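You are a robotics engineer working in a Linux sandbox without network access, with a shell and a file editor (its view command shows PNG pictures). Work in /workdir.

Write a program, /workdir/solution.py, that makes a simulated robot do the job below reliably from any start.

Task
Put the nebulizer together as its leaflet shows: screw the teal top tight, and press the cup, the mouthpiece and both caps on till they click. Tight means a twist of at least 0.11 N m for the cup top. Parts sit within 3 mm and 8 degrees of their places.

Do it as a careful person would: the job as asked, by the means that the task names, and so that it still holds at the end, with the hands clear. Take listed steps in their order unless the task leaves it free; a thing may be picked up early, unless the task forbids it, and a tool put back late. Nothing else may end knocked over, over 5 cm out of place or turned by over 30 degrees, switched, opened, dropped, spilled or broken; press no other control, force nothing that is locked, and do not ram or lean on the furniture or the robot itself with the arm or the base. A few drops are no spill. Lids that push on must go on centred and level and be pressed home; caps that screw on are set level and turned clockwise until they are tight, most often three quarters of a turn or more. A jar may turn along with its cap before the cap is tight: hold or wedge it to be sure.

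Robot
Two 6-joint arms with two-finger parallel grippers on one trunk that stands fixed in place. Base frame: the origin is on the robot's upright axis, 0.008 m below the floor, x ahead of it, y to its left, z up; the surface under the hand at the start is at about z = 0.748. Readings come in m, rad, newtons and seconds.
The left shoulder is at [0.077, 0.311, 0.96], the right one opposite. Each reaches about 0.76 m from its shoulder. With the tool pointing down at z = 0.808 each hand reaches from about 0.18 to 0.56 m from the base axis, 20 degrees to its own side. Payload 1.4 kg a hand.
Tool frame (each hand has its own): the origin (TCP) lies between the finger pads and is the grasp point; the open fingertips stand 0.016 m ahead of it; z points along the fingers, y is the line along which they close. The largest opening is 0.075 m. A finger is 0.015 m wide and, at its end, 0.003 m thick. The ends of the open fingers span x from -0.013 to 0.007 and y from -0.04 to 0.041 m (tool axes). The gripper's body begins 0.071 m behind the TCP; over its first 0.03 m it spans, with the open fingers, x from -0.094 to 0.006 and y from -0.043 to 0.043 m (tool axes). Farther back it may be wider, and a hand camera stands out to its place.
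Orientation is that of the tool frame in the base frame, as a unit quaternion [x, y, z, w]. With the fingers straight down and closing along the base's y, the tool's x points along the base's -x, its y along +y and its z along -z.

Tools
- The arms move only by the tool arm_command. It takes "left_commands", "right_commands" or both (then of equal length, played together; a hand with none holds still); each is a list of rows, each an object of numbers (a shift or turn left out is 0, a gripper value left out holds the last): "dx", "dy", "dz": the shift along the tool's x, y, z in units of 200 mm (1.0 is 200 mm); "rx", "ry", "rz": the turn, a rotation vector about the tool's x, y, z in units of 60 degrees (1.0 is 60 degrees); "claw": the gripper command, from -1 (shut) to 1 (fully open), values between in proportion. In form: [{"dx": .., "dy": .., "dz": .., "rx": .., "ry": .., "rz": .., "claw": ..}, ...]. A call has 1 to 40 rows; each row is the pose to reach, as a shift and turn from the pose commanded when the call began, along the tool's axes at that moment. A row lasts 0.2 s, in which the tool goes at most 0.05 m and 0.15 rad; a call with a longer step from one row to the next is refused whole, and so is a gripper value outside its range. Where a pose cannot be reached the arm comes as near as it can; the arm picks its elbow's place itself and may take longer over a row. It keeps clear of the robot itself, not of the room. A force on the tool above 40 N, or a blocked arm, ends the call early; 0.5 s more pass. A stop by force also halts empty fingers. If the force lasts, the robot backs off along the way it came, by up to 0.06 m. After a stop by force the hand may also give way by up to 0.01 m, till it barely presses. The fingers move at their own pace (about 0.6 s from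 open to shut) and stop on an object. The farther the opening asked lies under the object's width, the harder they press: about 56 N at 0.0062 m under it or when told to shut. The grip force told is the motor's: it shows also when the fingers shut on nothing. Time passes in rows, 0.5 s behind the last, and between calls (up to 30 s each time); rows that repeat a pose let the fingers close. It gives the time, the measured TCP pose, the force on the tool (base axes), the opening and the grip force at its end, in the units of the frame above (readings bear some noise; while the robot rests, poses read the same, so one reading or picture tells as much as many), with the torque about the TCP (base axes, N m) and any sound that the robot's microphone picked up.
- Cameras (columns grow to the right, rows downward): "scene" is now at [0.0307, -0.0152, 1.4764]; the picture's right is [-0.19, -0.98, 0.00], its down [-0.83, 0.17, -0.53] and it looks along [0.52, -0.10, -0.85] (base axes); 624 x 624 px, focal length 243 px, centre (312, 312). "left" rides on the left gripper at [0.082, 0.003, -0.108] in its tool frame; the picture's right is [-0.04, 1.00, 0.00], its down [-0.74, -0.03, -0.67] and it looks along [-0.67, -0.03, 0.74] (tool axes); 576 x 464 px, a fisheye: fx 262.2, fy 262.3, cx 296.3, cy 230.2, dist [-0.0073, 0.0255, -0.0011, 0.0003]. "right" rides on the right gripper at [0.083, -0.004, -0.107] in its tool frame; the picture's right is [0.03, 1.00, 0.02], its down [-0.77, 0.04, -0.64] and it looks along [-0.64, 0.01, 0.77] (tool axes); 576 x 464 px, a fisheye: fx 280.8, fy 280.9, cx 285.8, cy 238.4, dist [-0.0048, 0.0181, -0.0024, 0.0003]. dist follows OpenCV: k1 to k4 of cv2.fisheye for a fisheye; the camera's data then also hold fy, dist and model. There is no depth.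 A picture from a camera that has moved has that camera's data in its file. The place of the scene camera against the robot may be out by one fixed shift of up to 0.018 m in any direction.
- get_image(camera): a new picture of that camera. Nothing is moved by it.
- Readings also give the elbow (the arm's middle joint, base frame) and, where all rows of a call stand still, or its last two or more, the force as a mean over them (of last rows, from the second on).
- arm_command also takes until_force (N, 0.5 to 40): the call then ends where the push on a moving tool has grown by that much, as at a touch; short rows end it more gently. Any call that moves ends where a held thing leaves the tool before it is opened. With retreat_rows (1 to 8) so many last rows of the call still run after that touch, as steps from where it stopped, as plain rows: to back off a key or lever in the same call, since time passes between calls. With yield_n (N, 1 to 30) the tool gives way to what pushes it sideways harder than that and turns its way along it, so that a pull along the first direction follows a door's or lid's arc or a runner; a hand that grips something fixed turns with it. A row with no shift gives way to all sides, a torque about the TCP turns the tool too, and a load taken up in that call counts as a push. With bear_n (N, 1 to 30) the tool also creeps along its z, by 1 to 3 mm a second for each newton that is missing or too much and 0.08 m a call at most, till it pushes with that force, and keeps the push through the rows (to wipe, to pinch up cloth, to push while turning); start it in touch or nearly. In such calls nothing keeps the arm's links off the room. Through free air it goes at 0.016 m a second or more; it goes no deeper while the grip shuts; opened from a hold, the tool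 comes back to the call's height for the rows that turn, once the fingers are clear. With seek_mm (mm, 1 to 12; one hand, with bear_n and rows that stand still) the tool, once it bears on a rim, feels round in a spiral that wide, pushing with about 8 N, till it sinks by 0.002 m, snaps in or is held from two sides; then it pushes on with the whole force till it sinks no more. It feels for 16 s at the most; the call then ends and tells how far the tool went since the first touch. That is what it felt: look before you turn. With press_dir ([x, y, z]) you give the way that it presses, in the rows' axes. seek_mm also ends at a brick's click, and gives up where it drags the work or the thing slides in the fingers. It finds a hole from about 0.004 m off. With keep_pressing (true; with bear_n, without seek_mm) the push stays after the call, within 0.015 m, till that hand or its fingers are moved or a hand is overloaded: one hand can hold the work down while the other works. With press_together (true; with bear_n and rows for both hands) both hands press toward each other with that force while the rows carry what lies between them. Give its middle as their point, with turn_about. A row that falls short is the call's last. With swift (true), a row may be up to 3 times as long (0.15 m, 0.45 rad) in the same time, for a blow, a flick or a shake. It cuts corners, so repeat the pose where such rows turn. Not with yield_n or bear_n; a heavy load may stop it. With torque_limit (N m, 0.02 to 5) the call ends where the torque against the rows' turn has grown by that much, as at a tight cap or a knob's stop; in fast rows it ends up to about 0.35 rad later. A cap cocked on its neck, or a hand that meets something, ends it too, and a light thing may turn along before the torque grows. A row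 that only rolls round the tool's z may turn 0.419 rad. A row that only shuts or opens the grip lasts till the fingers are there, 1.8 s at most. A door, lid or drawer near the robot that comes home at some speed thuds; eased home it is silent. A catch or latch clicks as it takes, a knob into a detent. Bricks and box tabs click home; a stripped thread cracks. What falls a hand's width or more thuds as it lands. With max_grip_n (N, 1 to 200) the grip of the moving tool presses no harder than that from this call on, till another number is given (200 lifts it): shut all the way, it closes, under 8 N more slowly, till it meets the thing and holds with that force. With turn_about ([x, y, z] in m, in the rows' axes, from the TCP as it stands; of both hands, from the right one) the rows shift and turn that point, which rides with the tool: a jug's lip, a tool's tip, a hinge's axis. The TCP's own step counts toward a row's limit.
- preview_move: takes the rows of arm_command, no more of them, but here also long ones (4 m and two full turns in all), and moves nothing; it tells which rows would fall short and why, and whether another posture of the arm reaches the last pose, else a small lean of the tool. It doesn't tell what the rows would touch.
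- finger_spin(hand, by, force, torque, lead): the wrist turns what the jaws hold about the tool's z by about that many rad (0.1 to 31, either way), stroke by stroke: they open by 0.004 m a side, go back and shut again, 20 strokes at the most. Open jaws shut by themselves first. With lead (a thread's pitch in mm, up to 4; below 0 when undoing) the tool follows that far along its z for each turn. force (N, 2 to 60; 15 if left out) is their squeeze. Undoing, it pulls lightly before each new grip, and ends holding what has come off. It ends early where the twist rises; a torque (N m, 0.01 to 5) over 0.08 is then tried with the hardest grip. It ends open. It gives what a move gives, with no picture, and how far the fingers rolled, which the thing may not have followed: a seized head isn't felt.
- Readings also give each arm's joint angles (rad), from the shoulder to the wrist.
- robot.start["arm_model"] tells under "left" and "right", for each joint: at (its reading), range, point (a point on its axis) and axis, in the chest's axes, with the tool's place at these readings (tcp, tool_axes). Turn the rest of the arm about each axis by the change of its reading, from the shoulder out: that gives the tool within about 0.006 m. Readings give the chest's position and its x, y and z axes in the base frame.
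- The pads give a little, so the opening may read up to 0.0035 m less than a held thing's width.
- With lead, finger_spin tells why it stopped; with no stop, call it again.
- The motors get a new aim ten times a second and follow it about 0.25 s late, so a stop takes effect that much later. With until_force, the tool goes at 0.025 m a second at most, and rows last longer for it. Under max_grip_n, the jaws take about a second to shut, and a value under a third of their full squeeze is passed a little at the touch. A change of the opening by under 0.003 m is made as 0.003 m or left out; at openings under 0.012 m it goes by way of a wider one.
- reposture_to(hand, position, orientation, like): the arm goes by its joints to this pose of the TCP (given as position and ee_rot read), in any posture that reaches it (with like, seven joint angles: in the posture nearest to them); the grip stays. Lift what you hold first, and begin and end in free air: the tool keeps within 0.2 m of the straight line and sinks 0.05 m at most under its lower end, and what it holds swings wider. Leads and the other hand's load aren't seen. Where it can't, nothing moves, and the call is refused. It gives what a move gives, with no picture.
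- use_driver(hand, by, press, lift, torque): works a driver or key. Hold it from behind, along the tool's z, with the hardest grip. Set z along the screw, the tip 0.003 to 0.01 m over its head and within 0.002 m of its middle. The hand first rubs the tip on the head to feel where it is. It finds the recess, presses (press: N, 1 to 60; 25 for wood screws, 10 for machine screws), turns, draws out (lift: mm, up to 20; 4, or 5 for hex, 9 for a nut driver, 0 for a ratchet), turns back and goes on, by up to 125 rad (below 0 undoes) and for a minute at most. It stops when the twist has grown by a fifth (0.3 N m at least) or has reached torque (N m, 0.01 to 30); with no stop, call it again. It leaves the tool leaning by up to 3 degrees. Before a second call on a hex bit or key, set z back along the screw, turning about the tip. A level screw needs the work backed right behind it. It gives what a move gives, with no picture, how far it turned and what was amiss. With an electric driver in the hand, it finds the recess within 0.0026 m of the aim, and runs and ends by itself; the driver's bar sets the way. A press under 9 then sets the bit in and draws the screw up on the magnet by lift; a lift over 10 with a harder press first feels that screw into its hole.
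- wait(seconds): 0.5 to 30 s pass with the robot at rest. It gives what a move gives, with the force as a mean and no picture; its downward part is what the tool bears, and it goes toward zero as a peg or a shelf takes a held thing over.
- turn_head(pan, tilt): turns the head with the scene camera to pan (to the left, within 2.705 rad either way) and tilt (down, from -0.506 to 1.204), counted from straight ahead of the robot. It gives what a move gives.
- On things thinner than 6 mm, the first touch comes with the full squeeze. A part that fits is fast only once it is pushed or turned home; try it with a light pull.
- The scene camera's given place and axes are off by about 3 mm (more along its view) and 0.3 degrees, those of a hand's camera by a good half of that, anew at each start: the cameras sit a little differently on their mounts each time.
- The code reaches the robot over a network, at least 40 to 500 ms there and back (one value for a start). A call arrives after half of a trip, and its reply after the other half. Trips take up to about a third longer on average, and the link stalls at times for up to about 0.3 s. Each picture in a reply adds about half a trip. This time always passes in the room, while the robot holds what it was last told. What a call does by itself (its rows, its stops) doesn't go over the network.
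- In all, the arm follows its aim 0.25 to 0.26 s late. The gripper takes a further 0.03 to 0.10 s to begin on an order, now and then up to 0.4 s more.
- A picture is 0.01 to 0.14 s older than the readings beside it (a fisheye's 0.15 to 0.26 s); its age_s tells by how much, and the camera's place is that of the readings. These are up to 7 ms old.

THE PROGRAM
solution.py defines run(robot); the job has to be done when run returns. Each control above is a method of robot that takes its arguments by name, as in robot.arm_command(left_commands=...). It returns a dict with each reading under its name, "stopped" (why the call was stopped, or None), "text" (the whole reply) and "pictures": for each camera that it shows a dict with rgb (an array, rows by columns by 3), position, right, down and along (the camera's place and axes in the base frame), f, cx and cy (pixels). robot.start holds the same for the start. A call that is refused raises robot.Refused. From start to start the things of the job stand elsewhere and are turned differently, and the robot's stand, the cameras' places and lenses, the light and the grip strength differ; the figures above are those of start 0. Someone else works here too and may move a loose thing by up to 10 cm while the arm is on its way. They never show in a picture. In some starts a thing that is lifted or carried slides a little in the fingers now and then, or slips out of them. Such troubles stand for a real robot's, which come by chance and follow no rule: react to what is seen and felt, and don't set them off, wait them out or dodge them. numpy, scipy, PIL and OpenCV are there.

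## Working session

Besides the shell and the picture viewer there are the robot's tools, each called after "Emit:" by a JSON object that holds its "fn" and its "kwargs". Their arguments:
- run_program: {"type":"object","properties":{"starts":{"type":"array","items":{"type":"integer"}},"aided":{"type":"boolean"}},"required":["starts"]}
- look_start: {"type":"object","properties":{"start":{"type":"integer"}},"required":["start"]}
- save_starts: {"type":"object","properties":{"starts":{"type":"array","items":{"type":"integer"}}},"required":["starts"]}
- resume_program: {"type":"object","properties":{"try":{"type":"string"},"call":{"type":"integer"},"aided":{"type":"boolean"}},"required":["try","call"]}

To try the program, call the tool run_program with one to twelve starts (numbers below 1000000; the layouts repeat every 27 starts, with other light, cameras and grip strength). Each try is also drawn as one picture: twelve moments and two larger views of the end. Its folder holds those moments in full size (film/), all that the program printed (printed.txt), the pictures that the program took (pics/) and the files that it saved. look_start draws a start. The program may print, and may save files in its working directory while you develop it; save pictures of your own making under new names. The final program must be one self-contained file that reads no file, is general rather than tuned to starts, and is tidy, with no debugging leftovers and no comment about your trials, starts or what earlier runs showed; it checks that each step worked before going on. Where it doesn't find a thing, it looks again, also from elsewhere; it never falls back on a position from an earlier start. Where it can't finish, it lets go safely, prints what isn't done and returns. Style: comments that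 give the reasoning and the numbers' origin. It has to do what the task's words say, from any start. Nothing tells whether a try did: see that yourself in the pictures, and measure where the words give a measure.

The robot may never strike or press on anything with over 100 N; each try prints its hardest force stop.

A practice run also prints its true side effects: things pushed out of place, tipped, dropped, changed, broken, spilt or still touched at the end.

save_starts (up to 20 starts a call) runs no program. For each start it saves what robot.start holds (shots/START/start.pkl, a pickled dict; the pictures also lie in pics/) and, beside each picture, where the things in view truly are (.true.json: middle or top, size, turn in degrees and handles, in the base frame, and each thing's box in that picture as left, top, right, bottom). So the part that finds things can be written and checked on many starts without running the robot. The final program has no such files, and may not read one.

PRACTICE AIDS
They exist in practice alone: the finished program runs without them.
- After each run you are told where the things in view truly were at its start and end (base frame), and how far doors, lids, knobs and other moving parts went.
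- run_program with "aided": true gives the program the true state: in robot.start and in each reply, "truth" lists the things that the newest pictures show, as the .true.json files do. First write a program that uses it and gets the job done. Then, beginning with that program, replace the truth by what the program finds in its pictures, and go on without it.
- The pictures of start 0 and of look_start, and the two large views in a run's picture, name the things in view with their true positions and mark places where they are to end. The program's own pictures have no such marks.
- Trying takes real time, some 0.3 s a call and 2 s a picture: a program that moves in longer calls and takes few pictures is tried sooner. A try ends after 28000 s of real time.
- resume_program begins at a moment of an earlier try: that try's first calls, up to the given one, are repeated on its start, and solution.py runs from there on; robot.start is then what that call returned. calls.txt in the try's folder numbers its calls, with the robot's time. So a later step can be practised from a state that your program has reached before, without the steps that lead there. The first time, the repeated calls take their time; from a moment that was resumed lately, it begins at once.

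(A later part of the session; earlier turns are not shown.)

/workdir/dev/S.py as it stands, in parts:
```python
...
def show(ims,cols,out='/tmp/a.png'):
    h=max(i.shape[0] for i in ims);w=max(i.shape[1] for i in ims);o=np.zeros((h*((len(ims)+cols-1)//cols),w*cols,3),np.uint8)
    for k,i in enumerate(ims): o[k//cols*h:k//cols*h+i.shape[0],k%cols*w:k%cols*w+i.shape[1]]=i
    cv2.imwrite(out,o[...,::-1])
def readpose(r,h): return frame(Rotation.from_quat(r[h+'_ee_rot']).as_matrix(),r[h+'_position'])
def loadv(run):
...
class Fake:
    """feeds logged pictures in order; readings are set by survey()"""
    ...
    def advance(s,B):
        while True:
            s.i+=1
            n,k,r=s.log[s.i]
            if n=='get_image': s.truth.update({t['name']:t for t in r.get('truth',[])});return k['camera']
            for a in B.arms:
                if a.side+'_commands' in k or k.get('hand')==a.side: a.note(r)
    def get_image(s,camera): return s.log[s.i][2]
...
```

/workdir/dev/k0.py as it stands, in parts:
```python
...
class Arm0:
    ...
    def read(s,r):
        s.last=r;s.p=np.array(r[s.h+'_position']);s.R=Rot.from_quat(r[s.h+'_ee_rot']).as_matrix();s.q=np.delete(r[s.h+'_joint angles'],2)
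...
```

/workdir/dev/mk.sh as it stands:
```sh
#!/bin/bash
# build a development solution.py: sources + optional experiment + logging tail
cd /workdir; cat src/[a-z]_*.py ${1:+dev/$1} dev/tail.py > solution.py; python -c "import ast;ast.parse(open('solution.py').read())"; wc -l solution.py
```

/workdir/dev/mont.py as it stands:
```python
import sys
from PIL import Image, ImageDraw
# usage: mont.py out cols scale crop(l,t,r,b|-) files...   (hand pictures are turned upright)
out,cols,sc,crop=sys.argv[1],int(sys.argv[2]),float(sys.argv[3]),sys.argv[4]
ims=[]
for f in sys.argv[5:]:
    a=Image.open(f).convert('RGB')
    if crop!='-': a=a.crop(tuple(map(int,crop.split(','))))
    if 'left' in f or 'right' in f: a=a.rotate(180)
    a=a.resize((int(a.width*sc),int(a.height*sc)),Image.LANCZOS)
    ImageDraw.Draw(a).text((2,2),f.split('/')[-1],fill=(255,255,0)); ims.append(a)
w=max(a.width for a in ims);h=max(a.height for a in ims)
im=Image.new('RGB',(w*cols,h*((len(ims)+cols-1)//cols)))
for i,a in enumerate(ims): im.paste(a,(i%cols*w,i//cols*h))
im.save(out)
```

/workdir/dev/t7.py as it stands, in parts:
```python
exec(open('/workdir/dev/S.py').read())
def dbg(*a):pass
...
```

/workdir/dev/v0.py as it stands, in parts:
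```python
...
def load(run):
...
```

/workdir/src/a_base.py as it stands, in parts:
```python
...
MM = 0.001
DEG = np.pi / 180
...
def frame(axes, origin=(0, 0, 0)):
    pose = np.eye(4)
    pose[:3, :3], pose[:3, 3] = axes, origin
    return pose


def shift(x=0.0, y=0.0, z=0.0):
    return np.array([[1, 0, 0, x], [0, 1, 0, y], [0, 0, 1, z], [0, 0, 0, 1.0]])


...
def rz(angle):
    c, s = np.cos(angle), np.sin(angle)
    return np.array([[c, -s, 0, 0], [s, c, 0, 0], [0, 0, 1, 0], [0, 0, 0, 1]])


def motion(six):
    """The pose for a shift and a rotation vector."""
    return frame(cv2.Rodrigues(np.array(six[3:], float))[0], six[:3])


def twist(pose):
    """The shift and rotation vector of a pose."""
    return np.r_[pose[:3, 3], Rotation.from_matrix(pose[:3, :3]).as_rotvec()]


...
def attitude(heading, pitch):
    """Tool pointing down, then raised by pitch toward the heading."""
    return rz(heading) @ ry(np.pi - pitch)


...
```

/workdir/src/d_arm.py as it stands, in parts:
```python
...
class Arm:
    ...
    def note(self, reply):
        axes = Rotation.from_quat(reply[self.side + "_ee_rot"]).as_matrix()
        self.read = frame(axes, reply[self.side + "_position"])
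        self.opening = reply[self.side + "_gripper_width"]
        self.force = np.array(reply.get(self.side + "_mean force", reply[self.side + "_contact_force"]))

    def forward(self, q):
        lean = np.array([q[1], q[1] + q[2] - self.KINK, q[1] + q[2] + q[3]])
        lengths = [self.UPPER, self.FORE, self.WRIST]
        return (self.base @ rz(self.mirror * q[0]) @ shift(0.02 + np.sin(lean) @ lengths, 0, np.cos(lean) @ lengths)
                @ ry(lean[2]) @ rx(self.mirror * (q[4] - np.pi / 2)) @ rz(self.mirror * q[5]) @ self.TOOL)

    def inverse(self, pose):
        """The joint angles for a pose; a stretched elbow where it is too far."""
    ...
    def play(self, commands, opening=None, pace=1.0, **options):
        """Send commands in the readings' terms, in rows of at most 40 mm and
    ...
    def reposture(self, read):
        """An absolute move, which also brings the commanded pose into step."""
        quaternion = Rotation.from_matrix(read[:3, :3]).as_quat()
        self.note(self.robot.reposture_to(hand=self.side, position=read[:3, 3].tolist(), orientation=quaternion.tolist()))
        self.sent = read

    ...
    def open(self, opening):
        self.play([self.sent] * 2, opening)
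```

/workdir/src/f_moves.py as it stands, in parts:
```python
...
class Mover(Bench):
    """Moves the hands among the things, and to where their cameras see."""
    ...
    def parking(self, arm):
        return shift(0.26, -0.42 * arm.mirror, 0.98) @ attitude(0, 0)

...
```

```bash
cd /workdir && grep -v '^ *$' runs/012_start15/printed.txt | cut -c1-220 | tail -n +9; grep -v '^ *$' runs/012_start34/printed.txt | sed 's/  */ /g' | cut -c1-200 | tail -n +9 | head -75
```

```text
[40] == air filter left 14.0
[43] sight 0.32 tool [-0.8   0.08  1.7   0.09  0.1  -0.05] part [-0.08  0.03 -0.04 -0.43 -0.56 -0.06]
[48] sight 0.16 tool [-0.28 -0.55 -0.54  0.07  0.01  0.05] part [-0.01 -0.02 -0.03 -0.17 -0.39 -0.06]
[49] grip 14.9 20.59 8.7
Traceback (most recent call last):
  File "solution.py", line 1506, in run
    try: _run(LOG)
         ~~~~^^^^^
  File "solution.py", line 1486, in run
    B.pick(p,B.things[n]);B.check_hold(p.arm);B.place(p)
    ~~~~~~^^^^^^^^^^^^^^^
  File "solution.py", line 1385, in pick
    raise Trouble(f"the fingers missed the {part.name}")
<run_path>.Trouble: the fingers missed the air filter
END calls 50 pics 21 cpu 33
[40] == air filter left 7.0
[43] sight 0.38 tool [-0.76 1.39 -0.71 0.24 0.43 -0.61] part [ 0.34 -0.49 0.08 -0.21 -0.3 -0.1 ]
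[50] sight 0.27 tool [-0.62 -1.03 0.24 -0.2 -0.1 0.01] part [ 0.19 -0.15 0.11 -0.52 -0.3 -0.04]
[52] grip 15.2 19.65 15.6
[54] hold 0.15 [-0.09 -0.09 0.42 0.03 -2.25 0.02]
[59] measure [0.27, 0.42, 0.68, 0.58] [-2.49 1.26 -0.31] [ 0.27 -0.39 -0.58] [ 0.65 0.42 -1.36 -0.71 1.79 -0.11]
[59] m [ 1.95 2.85 38.26] tilt 1.84 lag [-1. -0.74 -1.9 ] F [-5.3 3.3 -1.2] TRUE 0.5 2.0 foot 100.0 tilt 3 yaw -80
[63] measure [0.29, 0.36, 0.67, 0.59] [0.33 0.12 1.23] [0.01 0.09 0.18] [-0.09 0.14 -0.06 -0.31 0.22 -0.01]
[63] m [ 0.17 0.12 23.46] tilt 0.59 lag [ 0.67 -1.74 6.87] F [ 3.6 -2.4 1.2] TRUE 2.1 -1.3 foot 85.7 tilt 1 yaw -81
[68] measure [0.21, 0.38, 0.66, 0.55] [-0.59 -2.29 -0.14] [-0.04 0.1 0.01] [ 0.16 -0.03 -0.16 0.11 -0.4 -0. ]
[68] m [-0.31 -2.48 16.93] tilt 0.58 lag [ 1.69 -0.7 6.05] F [ 2. -1.5 0.4] TRUE 3.8 -3.6 foot 78.6 tilt 1 yaw -81
[76] s [ 0.61 0.38 13.92] tilt 0.18 lag [-1.03 -0.41 -0.32] F [ 0.2 -0.6 0.5] TRUE 1.2 -0.2 foot 75.6 tilt 1 yaw -80
[77] d12 [ 0.96 -0.69 12.48] tilt 0.1 lag [-1.59 0.62 -1.07] F [ 1. -0.6 0.5] TRUE 1.2 -0.2 foot 74.5 tilt 1 yaw -80
[78] d9 [-0.14 0.41 8.34] tilt 0.18 lag [-1.61 0.29 -0.11] F [ 1.9 -0.3 -0.3] TRUE 1.0 -1.2 foot 70.5 tilt 1 yaw -80
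[79] d7 [-0.06 -0.44 6.7 ] tilt 0.2 lag [-1.3 0.72 -0.07] F [ 2.4 -0.7 -0.7] TRUE 1.0 -1.2 foot 68.4 tilt 1 yaw -80
[80] d4 [-0.23 0.35 6.33] tilt 0.09 lag [-1.15 0.29 -2.11] F [ 0.4 -0.2 1. ] TRUE 1.0 -1.2 foot 68.4 tilt 1 yaw -80
[81] d2 [-0.14 0.27 4.4 ] tilt 0.24 lag [-1.07 -0.18 -4.77] F [-0.6 0.1 0.8] TRUE 1.0 -1.2 foot 66.4 tilt 1 yaw -80
[83] measure [0.08, 0.0, 0.66, 0.59] [-0.12 0.67 -0.6 ] [0.04 0.07 0.08] [-0.02 -0.04 0. 0.04 0.07 0.01]
[83] m [0.09 0.9 5. ] tilt 0.19 lag [-1.07 -0.18 -4.77] F [-0.6 0.1 0.8] TRUE 1.0 -1.2 foot 66.4 tilt 1 yaw -80
[86] placed TRUE 1.2 -0.2 foot 60.3 tilt 0 yaw -80
[86] == filter cap left 7.0
[89] sight 0.37 tool [-1.32 -1.81 -0.49 0.13 0.32 -0.47] part [-0.32 -0.06 0.04 -0.26 -0.49 0.38]
[94] sight 0.4 tool [-0.17 2.67 0.93 0.23 0.14 0.01] part [-0.31 0.04 0.29 -0.31 -0.6 0.69]
[100] grip 32.0 33.4 54.3
[102] hold 0.41 [-0.51 -0.37 -1.31 0.18 -0.79 0.02]
[107] measure [0.41, 0.26, 0.68, 0.56] [-2.54 -0.03 -0.03] [ 0.34 -0.41 -0.18] [ 0.09 -0.07 -0.16 0.03 0.03 0.01]
[107] m [ 1.05 -0.74 50.28] tilt 0.26 lag [ 1.35 0.01 -1.36] F [-2.7 1.8 -0.7] TRUE 2.2 -0.3 foot 111.2 tilt 0 yaw -170
[116] measure [0.43, 0.39, 0.67, 0.56] [0.43 0.18 1.36] [ 0.12 0.03 -0.15] [ 0.16 0.07 -0.17 -0. -0.4 -0.02]
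[116] m [ 0.11 -0.16 37.07] tilt 0.17 lag [ 1.21 -1.15 6.41] F [ 2.9 -1.5 -0.2] TRUE 1.2 -0.2 foot 98.0 tilt 0 yaw -170
[126] measure [0.4, 0.39, 0.68, 0.56] [-0.37 -0.57 -0.85] [-0.07 -0.03 -0.02] [ 0.02 -0.01 0.05 -0.14 0.24 0.01]
[126] m [-0.17 -0.72 30.86] tilt 0.37 lag [ 0.52 -0.33 1.37] F [-2.7 1.6 -0.4] TRUE 1.0 -1.2 foot 91.9 tilt 0 yaw -170
[134] s [ 0.06 -0.08 32.1 ] tilt 0.01 lag [ 0.7 -1.06 2.76] F [-2. 0.7 -0.1] TRUE 1.0 -1.2 foot 92.9 tilt 0 yaw -170
[135] d26 [ 0.68 -0.1 27.76] tilt 0.24 lag [ 0.13 -0.96 0.48] F [ 2.7 -1.5 0. ] TRUE 2.2 -0.3 foot 88.8 tilt 0 yaw -170
[136] d23 [ 3.25 -1.22 26.92] tilt 0.81 lag [-2.61 0.49 -3.61] F [ 0.4 0.1 -0.5] TRUE 3.5 1.6 foot 87.8 tilt 1 yaw -170
[137] d21 [-0.62 0.32 20.01] tilt 0.1 lag [-2.06 0.14 -3.05] F [ 0.9 -0.7 0.6] TRUE 1.0 -1.2 foot 80.7 tilt 0 yaw -170
[138] d18 [-0.69 0.63 18.01] tilt 0.09 lag [-1.44 -0.59 -3.04] F [0.7 0.6 0.2] TRUE 1.0 -1.2 foot 79.7 tilt 0 yaw -170
[139] d16 [-1.92 0.57 14.48] tilt 0.85 lag [ 0.1 -1.25 -1.82] F [-3.2 0.7 -0.7] TRUE -0.1 -2.1 foot 75.6 tilt 1 yaw -170
[140] d13 [-0.55 0.36 9.47] tilt 0.28 lag [ 0.51 -1.56 1.8 ] F [-1.2 1.3 0.1] TRUE 1.0 -1.2 foot 70.5 tilt 0 yaw -170
[141] d11 [0.37 0.02 8.72] tilt 0.02 lag [ 0.1 -1.5 3.62] F [ 2.9 -1.1 0.6] TRUE 1.2 -0.2 foot 69.5 tilt 0 yaw -170
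[142] d8 [ 0.19 -0.19 8.21] tilt 0.03 lag [-0.06 -1.28 3.43] F [ 1.9 -0.8 0.6] TRUE 1.2 -0.2 foot 68.5 tilt 0 yaw -170
[143] d6 [-0.03 -0.18 6.12] tilt 0.03 lag [-0. -1.09 2.83] F [ 2.7 -0.7 0.2] TRUE 1.2 -0.2 foot 66.5 tilt 0 yaw -170
[144] d3 [-0.01 -0.25 3.81] tilt 0.09 lag [ 0.09 -0.85 2.03] F [ 1.7 -1.6 0.8] TRUE 1.2 -0.2 foot 64.4 tilt 0 yaw -170
[146] measure [0.31, 0.31, 0.62, 0.51] [-0.01 -0.13 0.11] [ 0.03 0.11 -0.23] [-0.18 -0.08 0.16 0.06 -0.01 -0.02]
[146] m [ 0.11 -0.42 3.55] tilt 0.14 lag [ 0.09 -0.85 2.03] F [ 1.7 -1.6 0.8] TRUE 1.2 -0.2 foot 64.4 tilt 0 yaw -170
[148] p5 [-0.58 1. -0.09] tilt 0.26 lag [-6.76 2.15 -9.59] F [-1.9 1. 2.4] TRUE 1.0 -1.2 foot 61.4 tilt 0 yaw -170
[150] p10 [-0.61 1.11 -1.09] tilt 0.26 lag [-14.42 6.63 -23.41] F [ 2.6 -0.5 7.8] TRUE 1.0 -1.2 foot 61.4 tilt 0 yaw -170
[152] p15 [-1.2 0.38 -2.36] tilt 0.41 lag [-21.95 12.17 -36.45] F [-1.5 0.8 11.8] TRUE 1.0 -1.2 foot 61.4 tilt 0 yaw -170
 !153 None ['heard: snap']
[154] p20 [-1.19 0.21 -4.16] tilt 0.41 lag [-30.4 17.4 -48.49] F [ 0.4 0.8 16.8] TRUE 1.2 -0.2 foot 60.3 tilt 0 yaw -170
[156] p25 [-1.41 -0.22 -5.42] tilt 0.66 lag [-39.09 23.16 -60.52] F [ 0.5 -0.4 20.5] TRUE 1.2 -0.2 foot 60.3 tilt 0 yaw -170
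[158] p30 [-3.47 0.37 -7.75] tilt 1.5 lag [-46.66 27.76 -70.86] F [ 0.1 0.7 23.9] TRUE 1.2 -0.2 foot 60.3 tilt 0 yaw -170
[161] measure [0.16, 0.35, 0.61, 0.48] [-0.58 -0.46 0.28] [ 0.06 0.1 -0.2 ] [ 0.02 0.04 -0.17 -0.06 0.16 0. ]
[161] m [ 0.04 -0.05 -0.08] tilt 0.21 lag [ 0.29 -1.85 5.63] F [-0.9 1.4 -3.4] TRUE 1.2 -0.2 foot 60.3 tilt 0 yaw -170
[164] placed TRUE 1.2 -0.2 foot 60.3 tilt 0 yaw -170
[164] == saline vial left 7.0
[167] sight 0.3 tool [-0.88 -1.94 0.11 0.86 0.59 -0.21] part [-1.18 -0.17 -0.05 -0.66 -0.03 0.26]
[174] sight 0.21 tool [-0.25 1.14 1.66 0.35 -0.21 0.03] part [-1.6 -0.2 -0.04 -1.19 0. 0.55]
[183] grip 12.8 13.75 14.1
[185] hold 0.31 [ 0.83 -0.09 0.28 0.05 -0.08 -0.03]
[190] measure [0.27, 0.32, 0.65, 0.57] [-1.92 1.4 0.87] [-0.01 0.64 0.09] [-0.86 -0.03 2.23 0.18 -1.03 -0.02]
[190] m [ 0.14 3.2 28.33] tilt 0.36 lag [ 1.33 -2.98 3.89] F [ 1.6 -2. 0.1] TRUE -0.9 2.8 foot 88.0 tilt 0 yaw 129
[193] measure [0.27, 0.35, 0.64, 0.57] [ 0.04 0.16 -0.26] [0.14 0.16 0.1 ] [-0.15 -0.01 0.42 0.05 0.07 -0.01]
[193] m [ 0.44 1.16 24.19] tilt 0.02 lag [ 0.4 -3.59 4.3 ] F [ 0.2 -0.1 -0.1] TRUE 0.0 1.7 foot 84.9 tilt 0 yaw 129
[203] measure [0.26, 0.41, 0.63, 0.51] [-0.55 -0.89 -0.67] [0.11 0.35 0.22] [-0.67 -0.04 0.87 -0.01 0.53 0.02]
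[203] m [ 2.06 -0.77 16.26] tilt 0.41 lag [-1.59 1.25 -2.73] F [ 0.3 -0.7 0.3] TRUE 2.0 1.4 foot 76.8 tilt 1 yaw 128
[208] s [-0.22 -0.02 15.93] tilt 0.28 lag [ 1.65 -1.46 4.55] F [-1.7 1.2 -0.7] TRUE 0.7 -0.5 foot 75.8 tilt 1 yaw 128
[209] d12 [ 1.96 0.13 17.24] tilt 0.46 lag [ 0.26 -0.71 -1.03] F [-4. 2.6 0.4] TRUE 1.9 0.4 foot 77.8 tilt 2 yaw 128
[210] d9 [ 3.99 -0.56 13.94] tilt 0.89 lag [-2.04 1.77 -5.92] F [ 0.6 -0.1 1. ] TRUE 3.2 2.2 foot 74.8 tilt 2 yaw 128
[211] d7 [ 3.94 0.05 12.85] tilt 0.93 lag [ -4.78 3.64 -12.16] F [-1.6 1. 3.9] TRUE 3.2 2.2 foot 73.7 tilt 2 yaw 128
[212] d4 [ 3.99 -0.42 12.31] tilt 1.14 lag [ -7.19 5.93 -20.35] F [ 1.5 -0.5 9.8] TRUE 3.2 2.2 foot 73.7 tilt 3 yaw 128
[213] d2 [ 3.92 0.28 11.22] tilt 1.14 lag [-10.15 7.68 -29.86] F [-0.1 -0.8 13. ] TRUE 3.2 2.2 foot 73.7 tilt 3 yaw 128
[215] measure [0.26, 0.44, 0.64, 0.5] [-0.55 -1.04 -1.96] [0. 0.01 0.19] [-0. 0.02 -0.12 0.04 -0.15 -0.01]
[215] m [ 4.43 -0.74 13.38] tilt 1.48 lag [-10.15 7.68 -29.86] F [-0.1 -0.8 13. ] TRUE 3.2 2.2 foot 73.7 tilt 3 yaw 128
 !216 None ["left hand out of reach, approached as far as the arm can: row 1 (row 1: the arm can't take that pose from this posture; short by 0.0 m and 0.07 rad)"]
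[218] placed TRUE -120.4 110.1 foot -13.8 tilt 90 yaw -47
```

```bash
cd /workdir && python dev/mont.py /tmp/a.png 6 0.8 - runs/012_start15/d00[12].jpg runs/012_start34/d00[1-9].jpg runs/012_start34/d01[0-9].jpg runs/012_start34/d02[0-3].jpg
```

```text
(no output)
```

View /tmp/a.png

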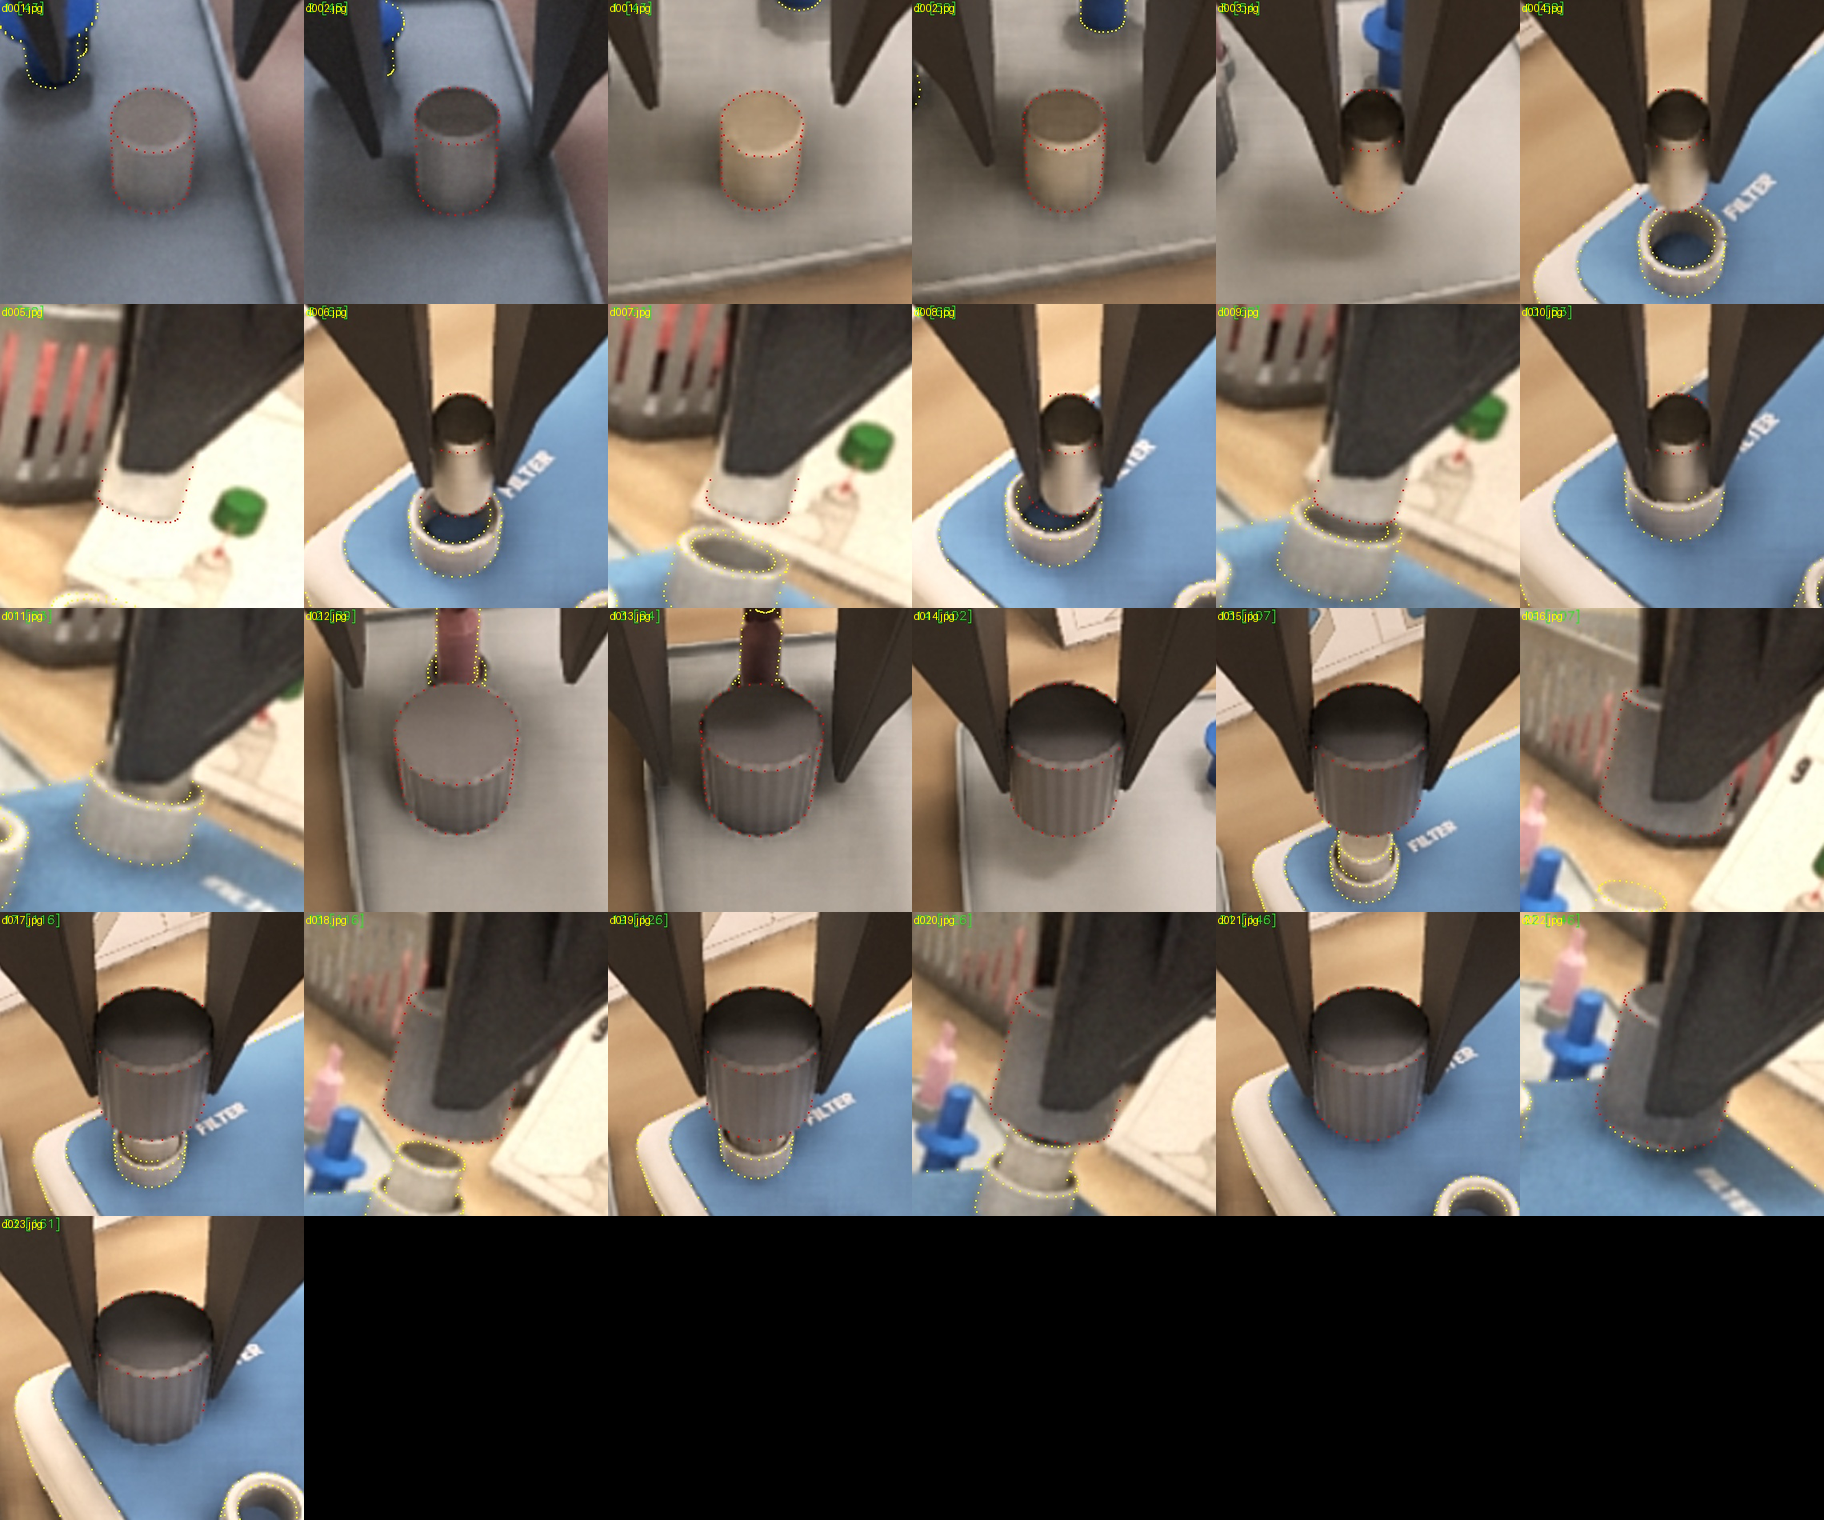

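```bash
cd /workdir && grep -v '^ *$' runs/012_start34/printed.txt | sed 's/  */ /g' | cut -c1-170 | tail -n +84 | grep -v 'measure\|sight'
```

```text
[218] == medicine cup right 14.0
[229] grip 38.0 39.29 54.1
[231] hold 0.29 [ 0.58 0.5 -1.56 0.25 0.59 -0.15]
[236] m [ 0.77 -1.45 39.82] tilt 0.23 lag [-1.15 1.42 -2.77] F [-3.6 -2.6 0.2] TRUE 1.4 0.2 foot 104.3 tilt 1 yaw -167
[240] m [-0.79 -0.02 27.88] tilt 0.29 lag [-1.95 -0.79 -7.13] F [0.6 0.7 0.2] TRUE 0.1 -1.7 foot 92.1 tilt 0 yaw -166
[250] m [ 0.99 1.15 19.3 ] tilt 0.07 lag [0.76 0.22 4.61] F [ 1.1 1.4 -1.2] TRUE -0.6 0.4 foot 83.0 tilt 0 yaw -167
[258] s [ 0.78 0.81 19.05] tilt 0.42 lag [1.76 0.7 6. ] F [-3.6 -4.1 -1.7] TRUE -0.8 -0.6 foot 83.0 tilt 1 yaw -166
[259] d15 [ 2.31 0.13 18.98] tilt 0.72 lag [-0. 0.03 1.81] F [-1.2 -0.2 -1. ] TRUE -1.6 0.6 foot 83.0 tilt 1 yaw -166
[260] d12 [-0.09 -0.52 15.24] tilt 0.31 lag [ 0.02 0.68 -1.17] F [-4.2 -3.8 -1.5] TRUE -0.9 -1.6 foot 79.9 tilt 0 yaw -166
[261] d10 [ 0.16 0.21 13.21] tilt 0.2 lag [ 0.03 0.54 -4.64] F [-4. -2.4 -1.2] TRUE -0.8 -0.6 foot 77.9 tilt 0 yaw -166
[262] d7 [ 0.86 -0.21 12.13] tilt 0.31 lag [-0.66 0.4 -9.5 ] F [ 0. -0.9 2.3] TRUE -0.8 -0.6 foot 76.8 tilt 0 yaw -166
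[263] d5 [0.53 0.36 1.62] tilt 0.31 lag [-0.88 -0.19 -6.36] F [ 0.7 -0.2 1.9] TRUE -0.8 -0.6 foot 65.7 tilt 0 yaw -166
[264] d2 [ 0.18 -0.33 1.39] tilt 0.05 lag [-1.19 0.04 -5.52] F [-2.5 -2.5 -0.1] TRUE 0.3 -0.7 foot 65.7 tilt 0 yaw -166
[266] m [-0.44 0.62 2. ] tilt 0.56 lag [-1.19 0.04 -5.52] F [-2.5 -2.5 -0.1] TRUE 0.3 -0.7 foot 65.7 tilt 0 yaw -166
[268] p5 [-0.84 0.33 0.96] tilt 0.92 lag [ -9.37 -6.26 -22.17] F [-2.2 -2.3 5.3] TRUE 0.3 -0.7 foot 65.7 tilt 0 yaw -166
[270] p10 [-0.89 0.5 0.18] tilt 0.86 lag [-17.85 -13.33 -38.29] F [ 1.7 0.3 12.2] TRUE -0.8 -0.6 foot 65.7 tilt 0 yaw -166
 !271 None ['heard: snap']
[272] p15 [-1.22 -0.72 -1.94] tilt 1.07 lag [-27.42 -19.36 -52.42] F [ 0.1 0.5 14.7] TRUE 0.3 -0.7 foot 64.6 tilt 0 yaw -166
[274] p20 [-1.61 -0.77 -2.46] tilt 1.22 lag [-36.76 -26.79 -67.41] F [-0.7 -1. 18.6] TRUE 0.3 -0.7 foot 64.6 tilt 0 yaw -166
[276] p25 [-3.17 -0.82 -4.41] tilt 1.69 lag [-45.61 -34.07 -80.26] F [-2.3 -1.4 23.7] TRUE 0.3 -0.7 foot 64.6 tilt 0 yaw -166
[278] p30 [ -5.4 -1.77 -10.25] tilt 2.25 lag [-54.34 -40.6 -88.46] F [ 0.9 1.4 28.7] TRUE 0.3 -0.7 foot 64.6 tilt 0 yaw -166
[281] m [-0.73 0.03 0.63] tilt 0.91 lag [-0.79 -0.26 -4.22] F [-4.6 -4.2 -1.2] TRUE 0.3 -0.7 foot 64.6 tilt 0 yaw -166
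[284] placed TRUE 0.3 -0.7 foot 64.6 tilt 0 yaw -166
[284] == mist baffle left 21.0
[301] grip 10.8 11.79 21.4
[303] hold 0.46 [-0.29 0.28 -1.74 0.38 -0.11 -0.21]
[308] m [-15.74 23.5 13.71] tilt 3.58 lag [ 7.76 -23.87 24.2 ] F [-0.7 2. 2.1] TRUE -26.8 -3.1 foot 99.2 tilt 4 yaw 7
[318] m [ 1.77 0.62 33.31] tilt 0.9 lag [ 11.58 -55.99 53.24] F [-1.1 6.8 0.4] TRUE -27.7 -5.2 foot 115.4 tilt 1 yaw 13
[328] m [ 1.79 1.93 19.87] tilt 0.97 lag [ -8.18 -53.35 43.35] F [ 0.3 8.7 -1.8] TRUE -27.7 -3.2 foot 99.2 tilt 2 yaw 14
[336] s [ 1.58 0.63 19.26] tilt 0.3 lag [-19.41 -56.73 29.74] F [5.2 6.2 6. ] TRUE -27.7 -3.2 foot 99.2 tilt 2 yaw 14
[337] d15 [ 1.12 0.75 18.31] tilt 0.54 lag [-20.31 -57.34 26.02] F [-1.2 10.2 2.7] TRUE -27.7 -3.2 foot 99.2 tilt 2 yaw 14
[338] d12 [ 1.2 0.28 18.21] tilt 0.48 lag [-21.15 -57.68 19.8 ] F [2.4 8.3 7.6] TRUE -27.7 -3.2 foot 99.2 tilt 2 yaw 14
[339] d10 [ 1.4 -0.16 17.8 ] tilt 0.48 lag [-22.05 -57.56 11.37] F [1.8 9.1 9.3] TRUE -27.7 -3.2 foot 99.2 tilt 2 yaw 14
[340] d7 [ 1.34 -0.1 16.86] tilt 0.67 lag [-22.8 -57.54 1.34] F [ 0.2 10.1 12.6] TRUE -27.7 -3.2 foot 98.1 tilt 1 yaw 14
[341] d5 [ 1.42 -0.62 15.82] tilt 0.85 lag [-23.42 -57.09 -10.16] F [-0.3 11.8 14.4] TRUE -27.7 -3.2 foot 98.1 tilt 1 yaw 14
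[342] d2 [ 1.7 -0.94 15.06] tilt 1.09 lag [-24.22 -56.25 -23.59] F [ 0.6 11.9 21.3] TRUE -27.7 -3.2 foot 98.1 tilt 1 yaw 14
[344] m [ 2.13 1.86 18.7 ] tilt 1.05 lag [-24.22 -56.25 -23.59] F [ 0.6 11.9 21.3] TRUE -27.7 -3.2 foot 98.1 tilt 1 yaw 14
[347] placed TRUE 13.0 -122.3 foot 10.6 tilt 57 yaw 161
[347] == cup top right 21.0
 !348 None ['heard: thud']
[365] grip 19.2 20.63 54.3
[367] hold 0.47 [-0.02 0.03 -0.28 -0.26 -0.37 -0.12]
[372] m [-0.63 -0.03 36.55] tilt 0.4 lag [-0.4 0.21 -4.62] F [1.9 1. 0.6] TRUE -0.3 -2.2 foot 147.0 tilt 1 yaw -151
[375] m [-0.24 0.65 20.38] tilt 0.38 lag [ 0.18 -0.04 -3.05] F [ 2.7 -0.8 1.4] TRUE -0.3 -2.2 foot 130.7 tilt 0 yaw -151
[385] m [-0.83 1.32 12.55] tilt 0.24 lag [1.07 1.42 8.08] F [-2. -0.9 -1.3] TRUE -0.3 -2.2 foot 122.5 tilt 0 yaw -151
[393] s [-0.64 0.3 13.59] tilt 0.09 lag [1.06 0.21 3.48] F [-2.3 -0.5 -1. ] TRUE -0.3 -1.2 foot 124.6 tilt 0 yaw -151
[394] d9 [ 2.23 -0.27 14.04] tilt 0.5 lag [-0.58 -0.64 -1.68] F [1. 0.6 0.2] TRUE -1.3 0.9 foot 124.6 tilt 1 yaw -151
[395] d6 [ 1.3 -0.02 9.82] tilt 0.39 lag [-1.43 -1.19 -5.13] F [0. 0.6 0.1] TRUE -1.3 -0.2 foot 120.5 tilt 1 yaw -151
[396] d4 [ 0.34 -0.13 4.9 ] tilt 0.28 lag [-1.69 -1.14 -6.16] F [ 0.5 -0.4 1.5] TRUE -0.3 -1.2 foot 115.4 tilt 0 yaw -151
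[397] d1 [0.42 0.08 4.8 ] tilt 0.23 lag [-1.84 -1.36 -9.59] F [1.4 1.5 3.7] TRUE -0.3 -1.2 foot 115.4 tilt 0 yaw -151
[399] m [0.12 0.1 5.66] tilt 0.32 lag [-1.84 -1.36 -9.59] F [1.4 1.5 3.7] TRUE -0.3 -1.2 foot 115.4 tilt 0 yaw -151
[402] placed TRUE -0.3 -0.2 foot 115.4 tilt 0 yaw -151
END calls 403 pics 113 cpu 54
```

```bash
cd /workdir && cat > dev/q1.py <<'EOF'
exec(open('/workdir/dev/S.py').read())
R=Fake(sys.argv[1]);B=Mover(R);a=B.arms[sys.argv[2]=='right'];lo,hi=map(int,sys.argv[3:5]);q0=None
np.set_printoptions(precision=1)
for i,(n,k,r) in enumerate(R.log):
    if n=='reposture_to' and k['hand']==a.side: a.sent=frame(Rotation.from_quat(k['orientation']).as_matrix(),k['position'])
    if a.side+'_commands' in k:
        w=k[a.side+'_commands'][-1];a.sent=a.sent@motion(np.array([w[x] for x in 'dx dy dz rx ry rz'.split()])*np.repeat([.2,60*DEG],3));a.note(r)
        if lo<=i<=hi:
            if q0 is None: q0=a.inverse(a.read);p0=a.read[:3,3];Rz=rz(-a.mirror*q0[0])[:3,:3]
            print(i,'cmd',Rz@(a.sent[:3,3]-p0)*1e3,'read',Rz@(a.read[:3,3]-p0)*1e3,'qc',((a.inverse(a.sent)-q0)*1e3)[1:4],'q',((a.inverse(a.read)-q0)*1e3)[1:4],'F',Rz@a.force)
EOF
python dev/q1.py 012_start34 left 191 212 | sed 's/  */ /g'
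```

```text
191 cmd [ 2.3 -2.8 4.3] read [0. 0. 0.] qc [-5.2 -9.2 3.6] q [0. 0. 0.] F [ 0.2 0. -0.1]
194 cmd [ 1.9 -4.1 -3.1] read [ 0.1 -1.4 -5.2] qc [ 0.5 11.9 -23. ] q [ 1.2 19.3 -24.9] F [2.9 0.6 0. ]
195 cmd [ 1.5 -3.9 -5.4] read [-0. -1.9 -6.2] qc [ 5.4 13.3 -24.6] q [ 1.3 23.2 -29.4] F [-0.6 -0.2 -0.9]
196 cmd [ 1.2 -3.3 -6.6] read [-0.5 -1.9 -6.3] qc [ 10.2 10.6 -21.7] q [ 1.6 23.1 -27.7] F [-1.6 -0.2 0.5]
197 cmd [ 1.2 -2.7 -7.7] read [-0.2 -1.8 -5.8] qc [ 14.7 8.1 -20.4] q [ 2.7 19.4 -24.6] F [-3. 0.2 0.6]
198 cmd [ 1. -2.2 -9.4] read [-0.2 -1.8 -7.2] qc [ 18.1 9.2 -22.2] q [ 6.2 19.4 -25.6] F [-2.4 0.4 0. ]
199 cmd [ 0.9 -1.6 -9.6] read [ 0.4 -1.4 -6.5] qc [ 18. 10.4 -23. ] q [ 7.8 14.1 -21.8] F [-3.1 0.4 -0.1]
200 cmd [ 0.1 -1.5 -10.5] read [ 1. -1.7 -7.4] qc [ 16.3 16.9 -27.7] q [ 8.8 16.1 -27.4] F [-4.7 0.3 -0.2]
201 cmd [ -1.3 -1. -10.5] read [ 0.8 -1.2 -7.8] qc [ 13.5 21.5 -26.8] q [ 8.9 17.6 -28.3] F [ 0.6 -0.4 0.3]
204 cmd [ -3.4 -0.1 -12. ] read [ -1.7 -0.4 -13.8] qc [ -0.1 49.4 -48.4] q [ 8.3 43.4 -51.1] F [3.9 0.9 0.3]
205 cmd [-3.2 0.1 -7.5] read [ -2. -0.2 -12.1] qc [-13.2 51.8 -47.3] q [ 1.9 46.5 -51.3] F [ 3.9 -0.9 0. ]
206 cmd [-2.7 0.1 -4.7] read [ -3.2 0.4 -10.8] qc [-20. 51. -46.] q [ -6.1 54. -53.1] F [ 3.2 -0.4 -0.7]
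207 cmd [-1. -0.6 -3.2] read [-2.9 -0.1 -8.9] qc [-18.7 42.8 -42.9] q [ -9.1 51. -49.2] F [ 3.6 -0.5 -0.3]
208 cmd [ 0.4 -0.7 -3.5] read [-1.8 -0.4 -8.1] qc [-14.5 37.7 -43.9] q [ -9.1 47.7 -49.6] F [-2.1 0.1 -0.7]
209 cmd [ 0.8 -0.6 -7.7] read [ 0.2 -0.1 -6.7] qc [ -7. 42.8 -54.7] q [ -8.7 41.3 -49.5] F [-4.8 -0. 0.4]
210 cmd [ -0.7 -0.8 -15.8] read [ 1.9 -1.1 -9.9] qc [ 3.4 59.6 -74. ] q [ -5.9 50.2 -69.1] F [0.6 0.2 1. ]
211 cmd [ -4.1 0. -23.2] read [ 1.9 -0.4 -11. ] qc [ 14.1 72.8 -82.3] q [ -5.2 53.5 -73.7] F [-1.9 -0. 3.9]
212 cmd [ -7.4 0.1 -31.9] read [ 1.8 -1. -11.5] qc [ 27.6 87.6 -94.4] q [ -8.6 61.2 -81.8] F [1.5 0.4 9.8]
```

```bash
cd /workdir && cat > dev/e6.py <<'EOF'
def run(robot):
    B=Mover(robot);a=B.arms[1];D=[]
    a.reposture(B.parking(a))
    P=shift(.53,-.3,.95)@attitude(0,.3)
    def go(x,y,z,n=1,pace=.2,**k):
        a.play([shift(x*MM,y*MM,z*MM)@P]*n,pace=pace,**k);rec()
    def rec():
        r=LOG.log[-1][2];a.note(r);D.append(np.r_[(a.sent-P)[:3,3]*1e3,(a.read-P)[:3,3]*1e3,a.inverse(a.sent),np.delete(r['right_joint angles'],2),a.force,r['right_torque']])
    a.play([P,P]);rec()
    for p in ((0,0,-20),(5,0,-20),(5,5,-20),(5,5,-10)):
        go(*p)
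        for k in range(2): robot.wait(seconds=1.);rec()
        for k in range(3): go(*p)
        go(*p,10)
    go(0,0,40)
    for z in range(20,-21,-2): go(0,0,z)
    for z in range(-18,21,2): go(0,0,z)
    for z in range(18,-21,-2): go(0,0,z,4)
    for x in (1,2,3,4,3,2,1,0,-1,-2,-3,-4,-3,-2,-1,0): go(x,0,-20,4)
    for x in (1,2,3,4,3,2,1,0,-1,-2,-3,-4,-3,-2,-1,0): go(0,x,-20,4)
    np.save('D.npy',D)
EOF
dev/mk.sh e6.py
```

```text
1538 solution.py
```

Emit:
{"fn": "run_program", "kwargs": {"starts": [34]}}

```text
start 34: the program ran to its end; ended at 153 s after 124 calls; force stops 0; side effects: none; picture: runs/013_start34/film.png
truly, at the start (base frame, m): nebulizer compressor middle [0.503, -0.004, 0.789], turned -82.0 degrees; air filter middle [0.427, 0.236, 0.766], turned -142.0 degrees; saline vial middle [0.514, 0.27, 0.778], turned 85.0 degrees; mist baffle middle [0.491, 0.202, 0.776], turned -53.0 degrees; filter cap middle [0.477, 0.282, 0.769], turned 114.0 degrees; medicine cup middle [0.456, -0.196, 0.781], turned 88.0 degrees; cup top middle [0.48, -0.256, 0.774], turned 83.0 degrees; mouthpiece middle [0.55, -0.239, 0.767], turned -92.0 degrees; valve cap middle [0.563, -0.157, 0.761], turned 131.0 degrees; nebulizer filter tray middle [0.473, 0.234, 0.759], turned -97.0 degrees; nebulizer cup tray middle [0.517, -0.228, 0.76], turned -84.0 degrees
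truly, at the end (base frame, m): nebulizer compressor middle [0.503, -0.004, 0.789], turned -82.0 degrees; air filter middle [0.427, 0.236, 0.766], turned -142.0 degrees; saline vial middle [0.514, 0.27, 0.778], turned 85.0 degrees; mist baffle middle [0.491, 0.202, 0.776], turned -53.0 degrees; filter cap middle [0.477, 0.282, 0.769], turned 114.0 degrees; medicine cup middle [0.456, -0.196, 0.781], turned 88.0 degrees; cup top middle [0.48, -0.256, 0.774], turned 83.0 degrees; mouthpiece middle [0.55, -0.239, 0.767], turned -92.0 degrees; valve cap middle [0.563, -0.157, 0.761], turned 131.0 degrees; nebulizer cup tray middle [0.517, -0.228, 0.76], turned -84.0 degrees; folded blue pajama top middle [0.806, -0.462, 0.781], turned -84.0 degrees; folded blue pajama top middle [0.815, -0.457, 0.76], turned -87.0 degrees; nebulizer filter tray middle [0.473, 0.234, 0.759], turned -97.0 degrees; nebulizer leaflet middle [0.739, 0.057, 0.882], turned -77.0 degrees
```

```bash
cd /workdir && cat >> dev/S.py <<'EOF'
def plot(series,title,k,h=170,w=1800):
    im=np.full((h,w,3),255,np.uint8);n=len(series[0]);mid=(np.max(series[0])+np.min(series[0]))/2;dx=(w-20)/n
    for i in range(0,n,10): cv2.line(im,(int(10+i*dx),0),(int(10+i*dx),h),(225,225,225),1)
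    for y,col in zip(series,((255,0,0),(0,0,255),(0,160,0),(200,0,200))):
        P=np.c_[np.arange(n)*dx+10,h/2-(y-mid)*k].astype(np.int32);cv2.polylines(im,[P],False,col,1,cv2.LINE_AA)
        for p in P: cv2.circle(im,tuple(map(int,p)),2,col,-1)
    cv2.putText(im,title+' (height %.1f)'%(h/k),(3,14),0,.5,(0,0,0),1);im[-1]=0;return im
EOF
cat > /tmp/v.py <<'EOF'
exec(open('/workdir/dev/S.py').read())
D=np.load('/workdir/runs/013_start34/D.npy');a=Mover(Fake('013_start34')).arms[1]
def J6(q):
    T=a.forward(q);return np.array([np.r_[(a.forward(q+1e-5*e)-T)[:3,3],twist(a.forward(q+1e-5*e)@inv(T))[3:]] for e in np.eye(6)]).T/1e-5
tau=np.array([-J6(d[12:18]).T@d[18:24] for d in D])/a.STIFFNESS
ims=[plot([D[:,j],D[:,3+j]],'xyz'[j],(13,13,2.7)[j]) for j in range(3)]
ims+=[plot([(D[:,6+j]-D[:,12+j])*1e3,tau[:,j]*1e3],f'J{j+1} cmd-read, tau/K',3) for j in range(4)]
ims+=[plot([(D[:,6+j])*1e3,D[:,12+j]*1e3],f'J{j+1} cmd, read',2) for j in (1,)]
show(ims,1)
EOF
python /tmp/v.py
```

```text
(no output)
```

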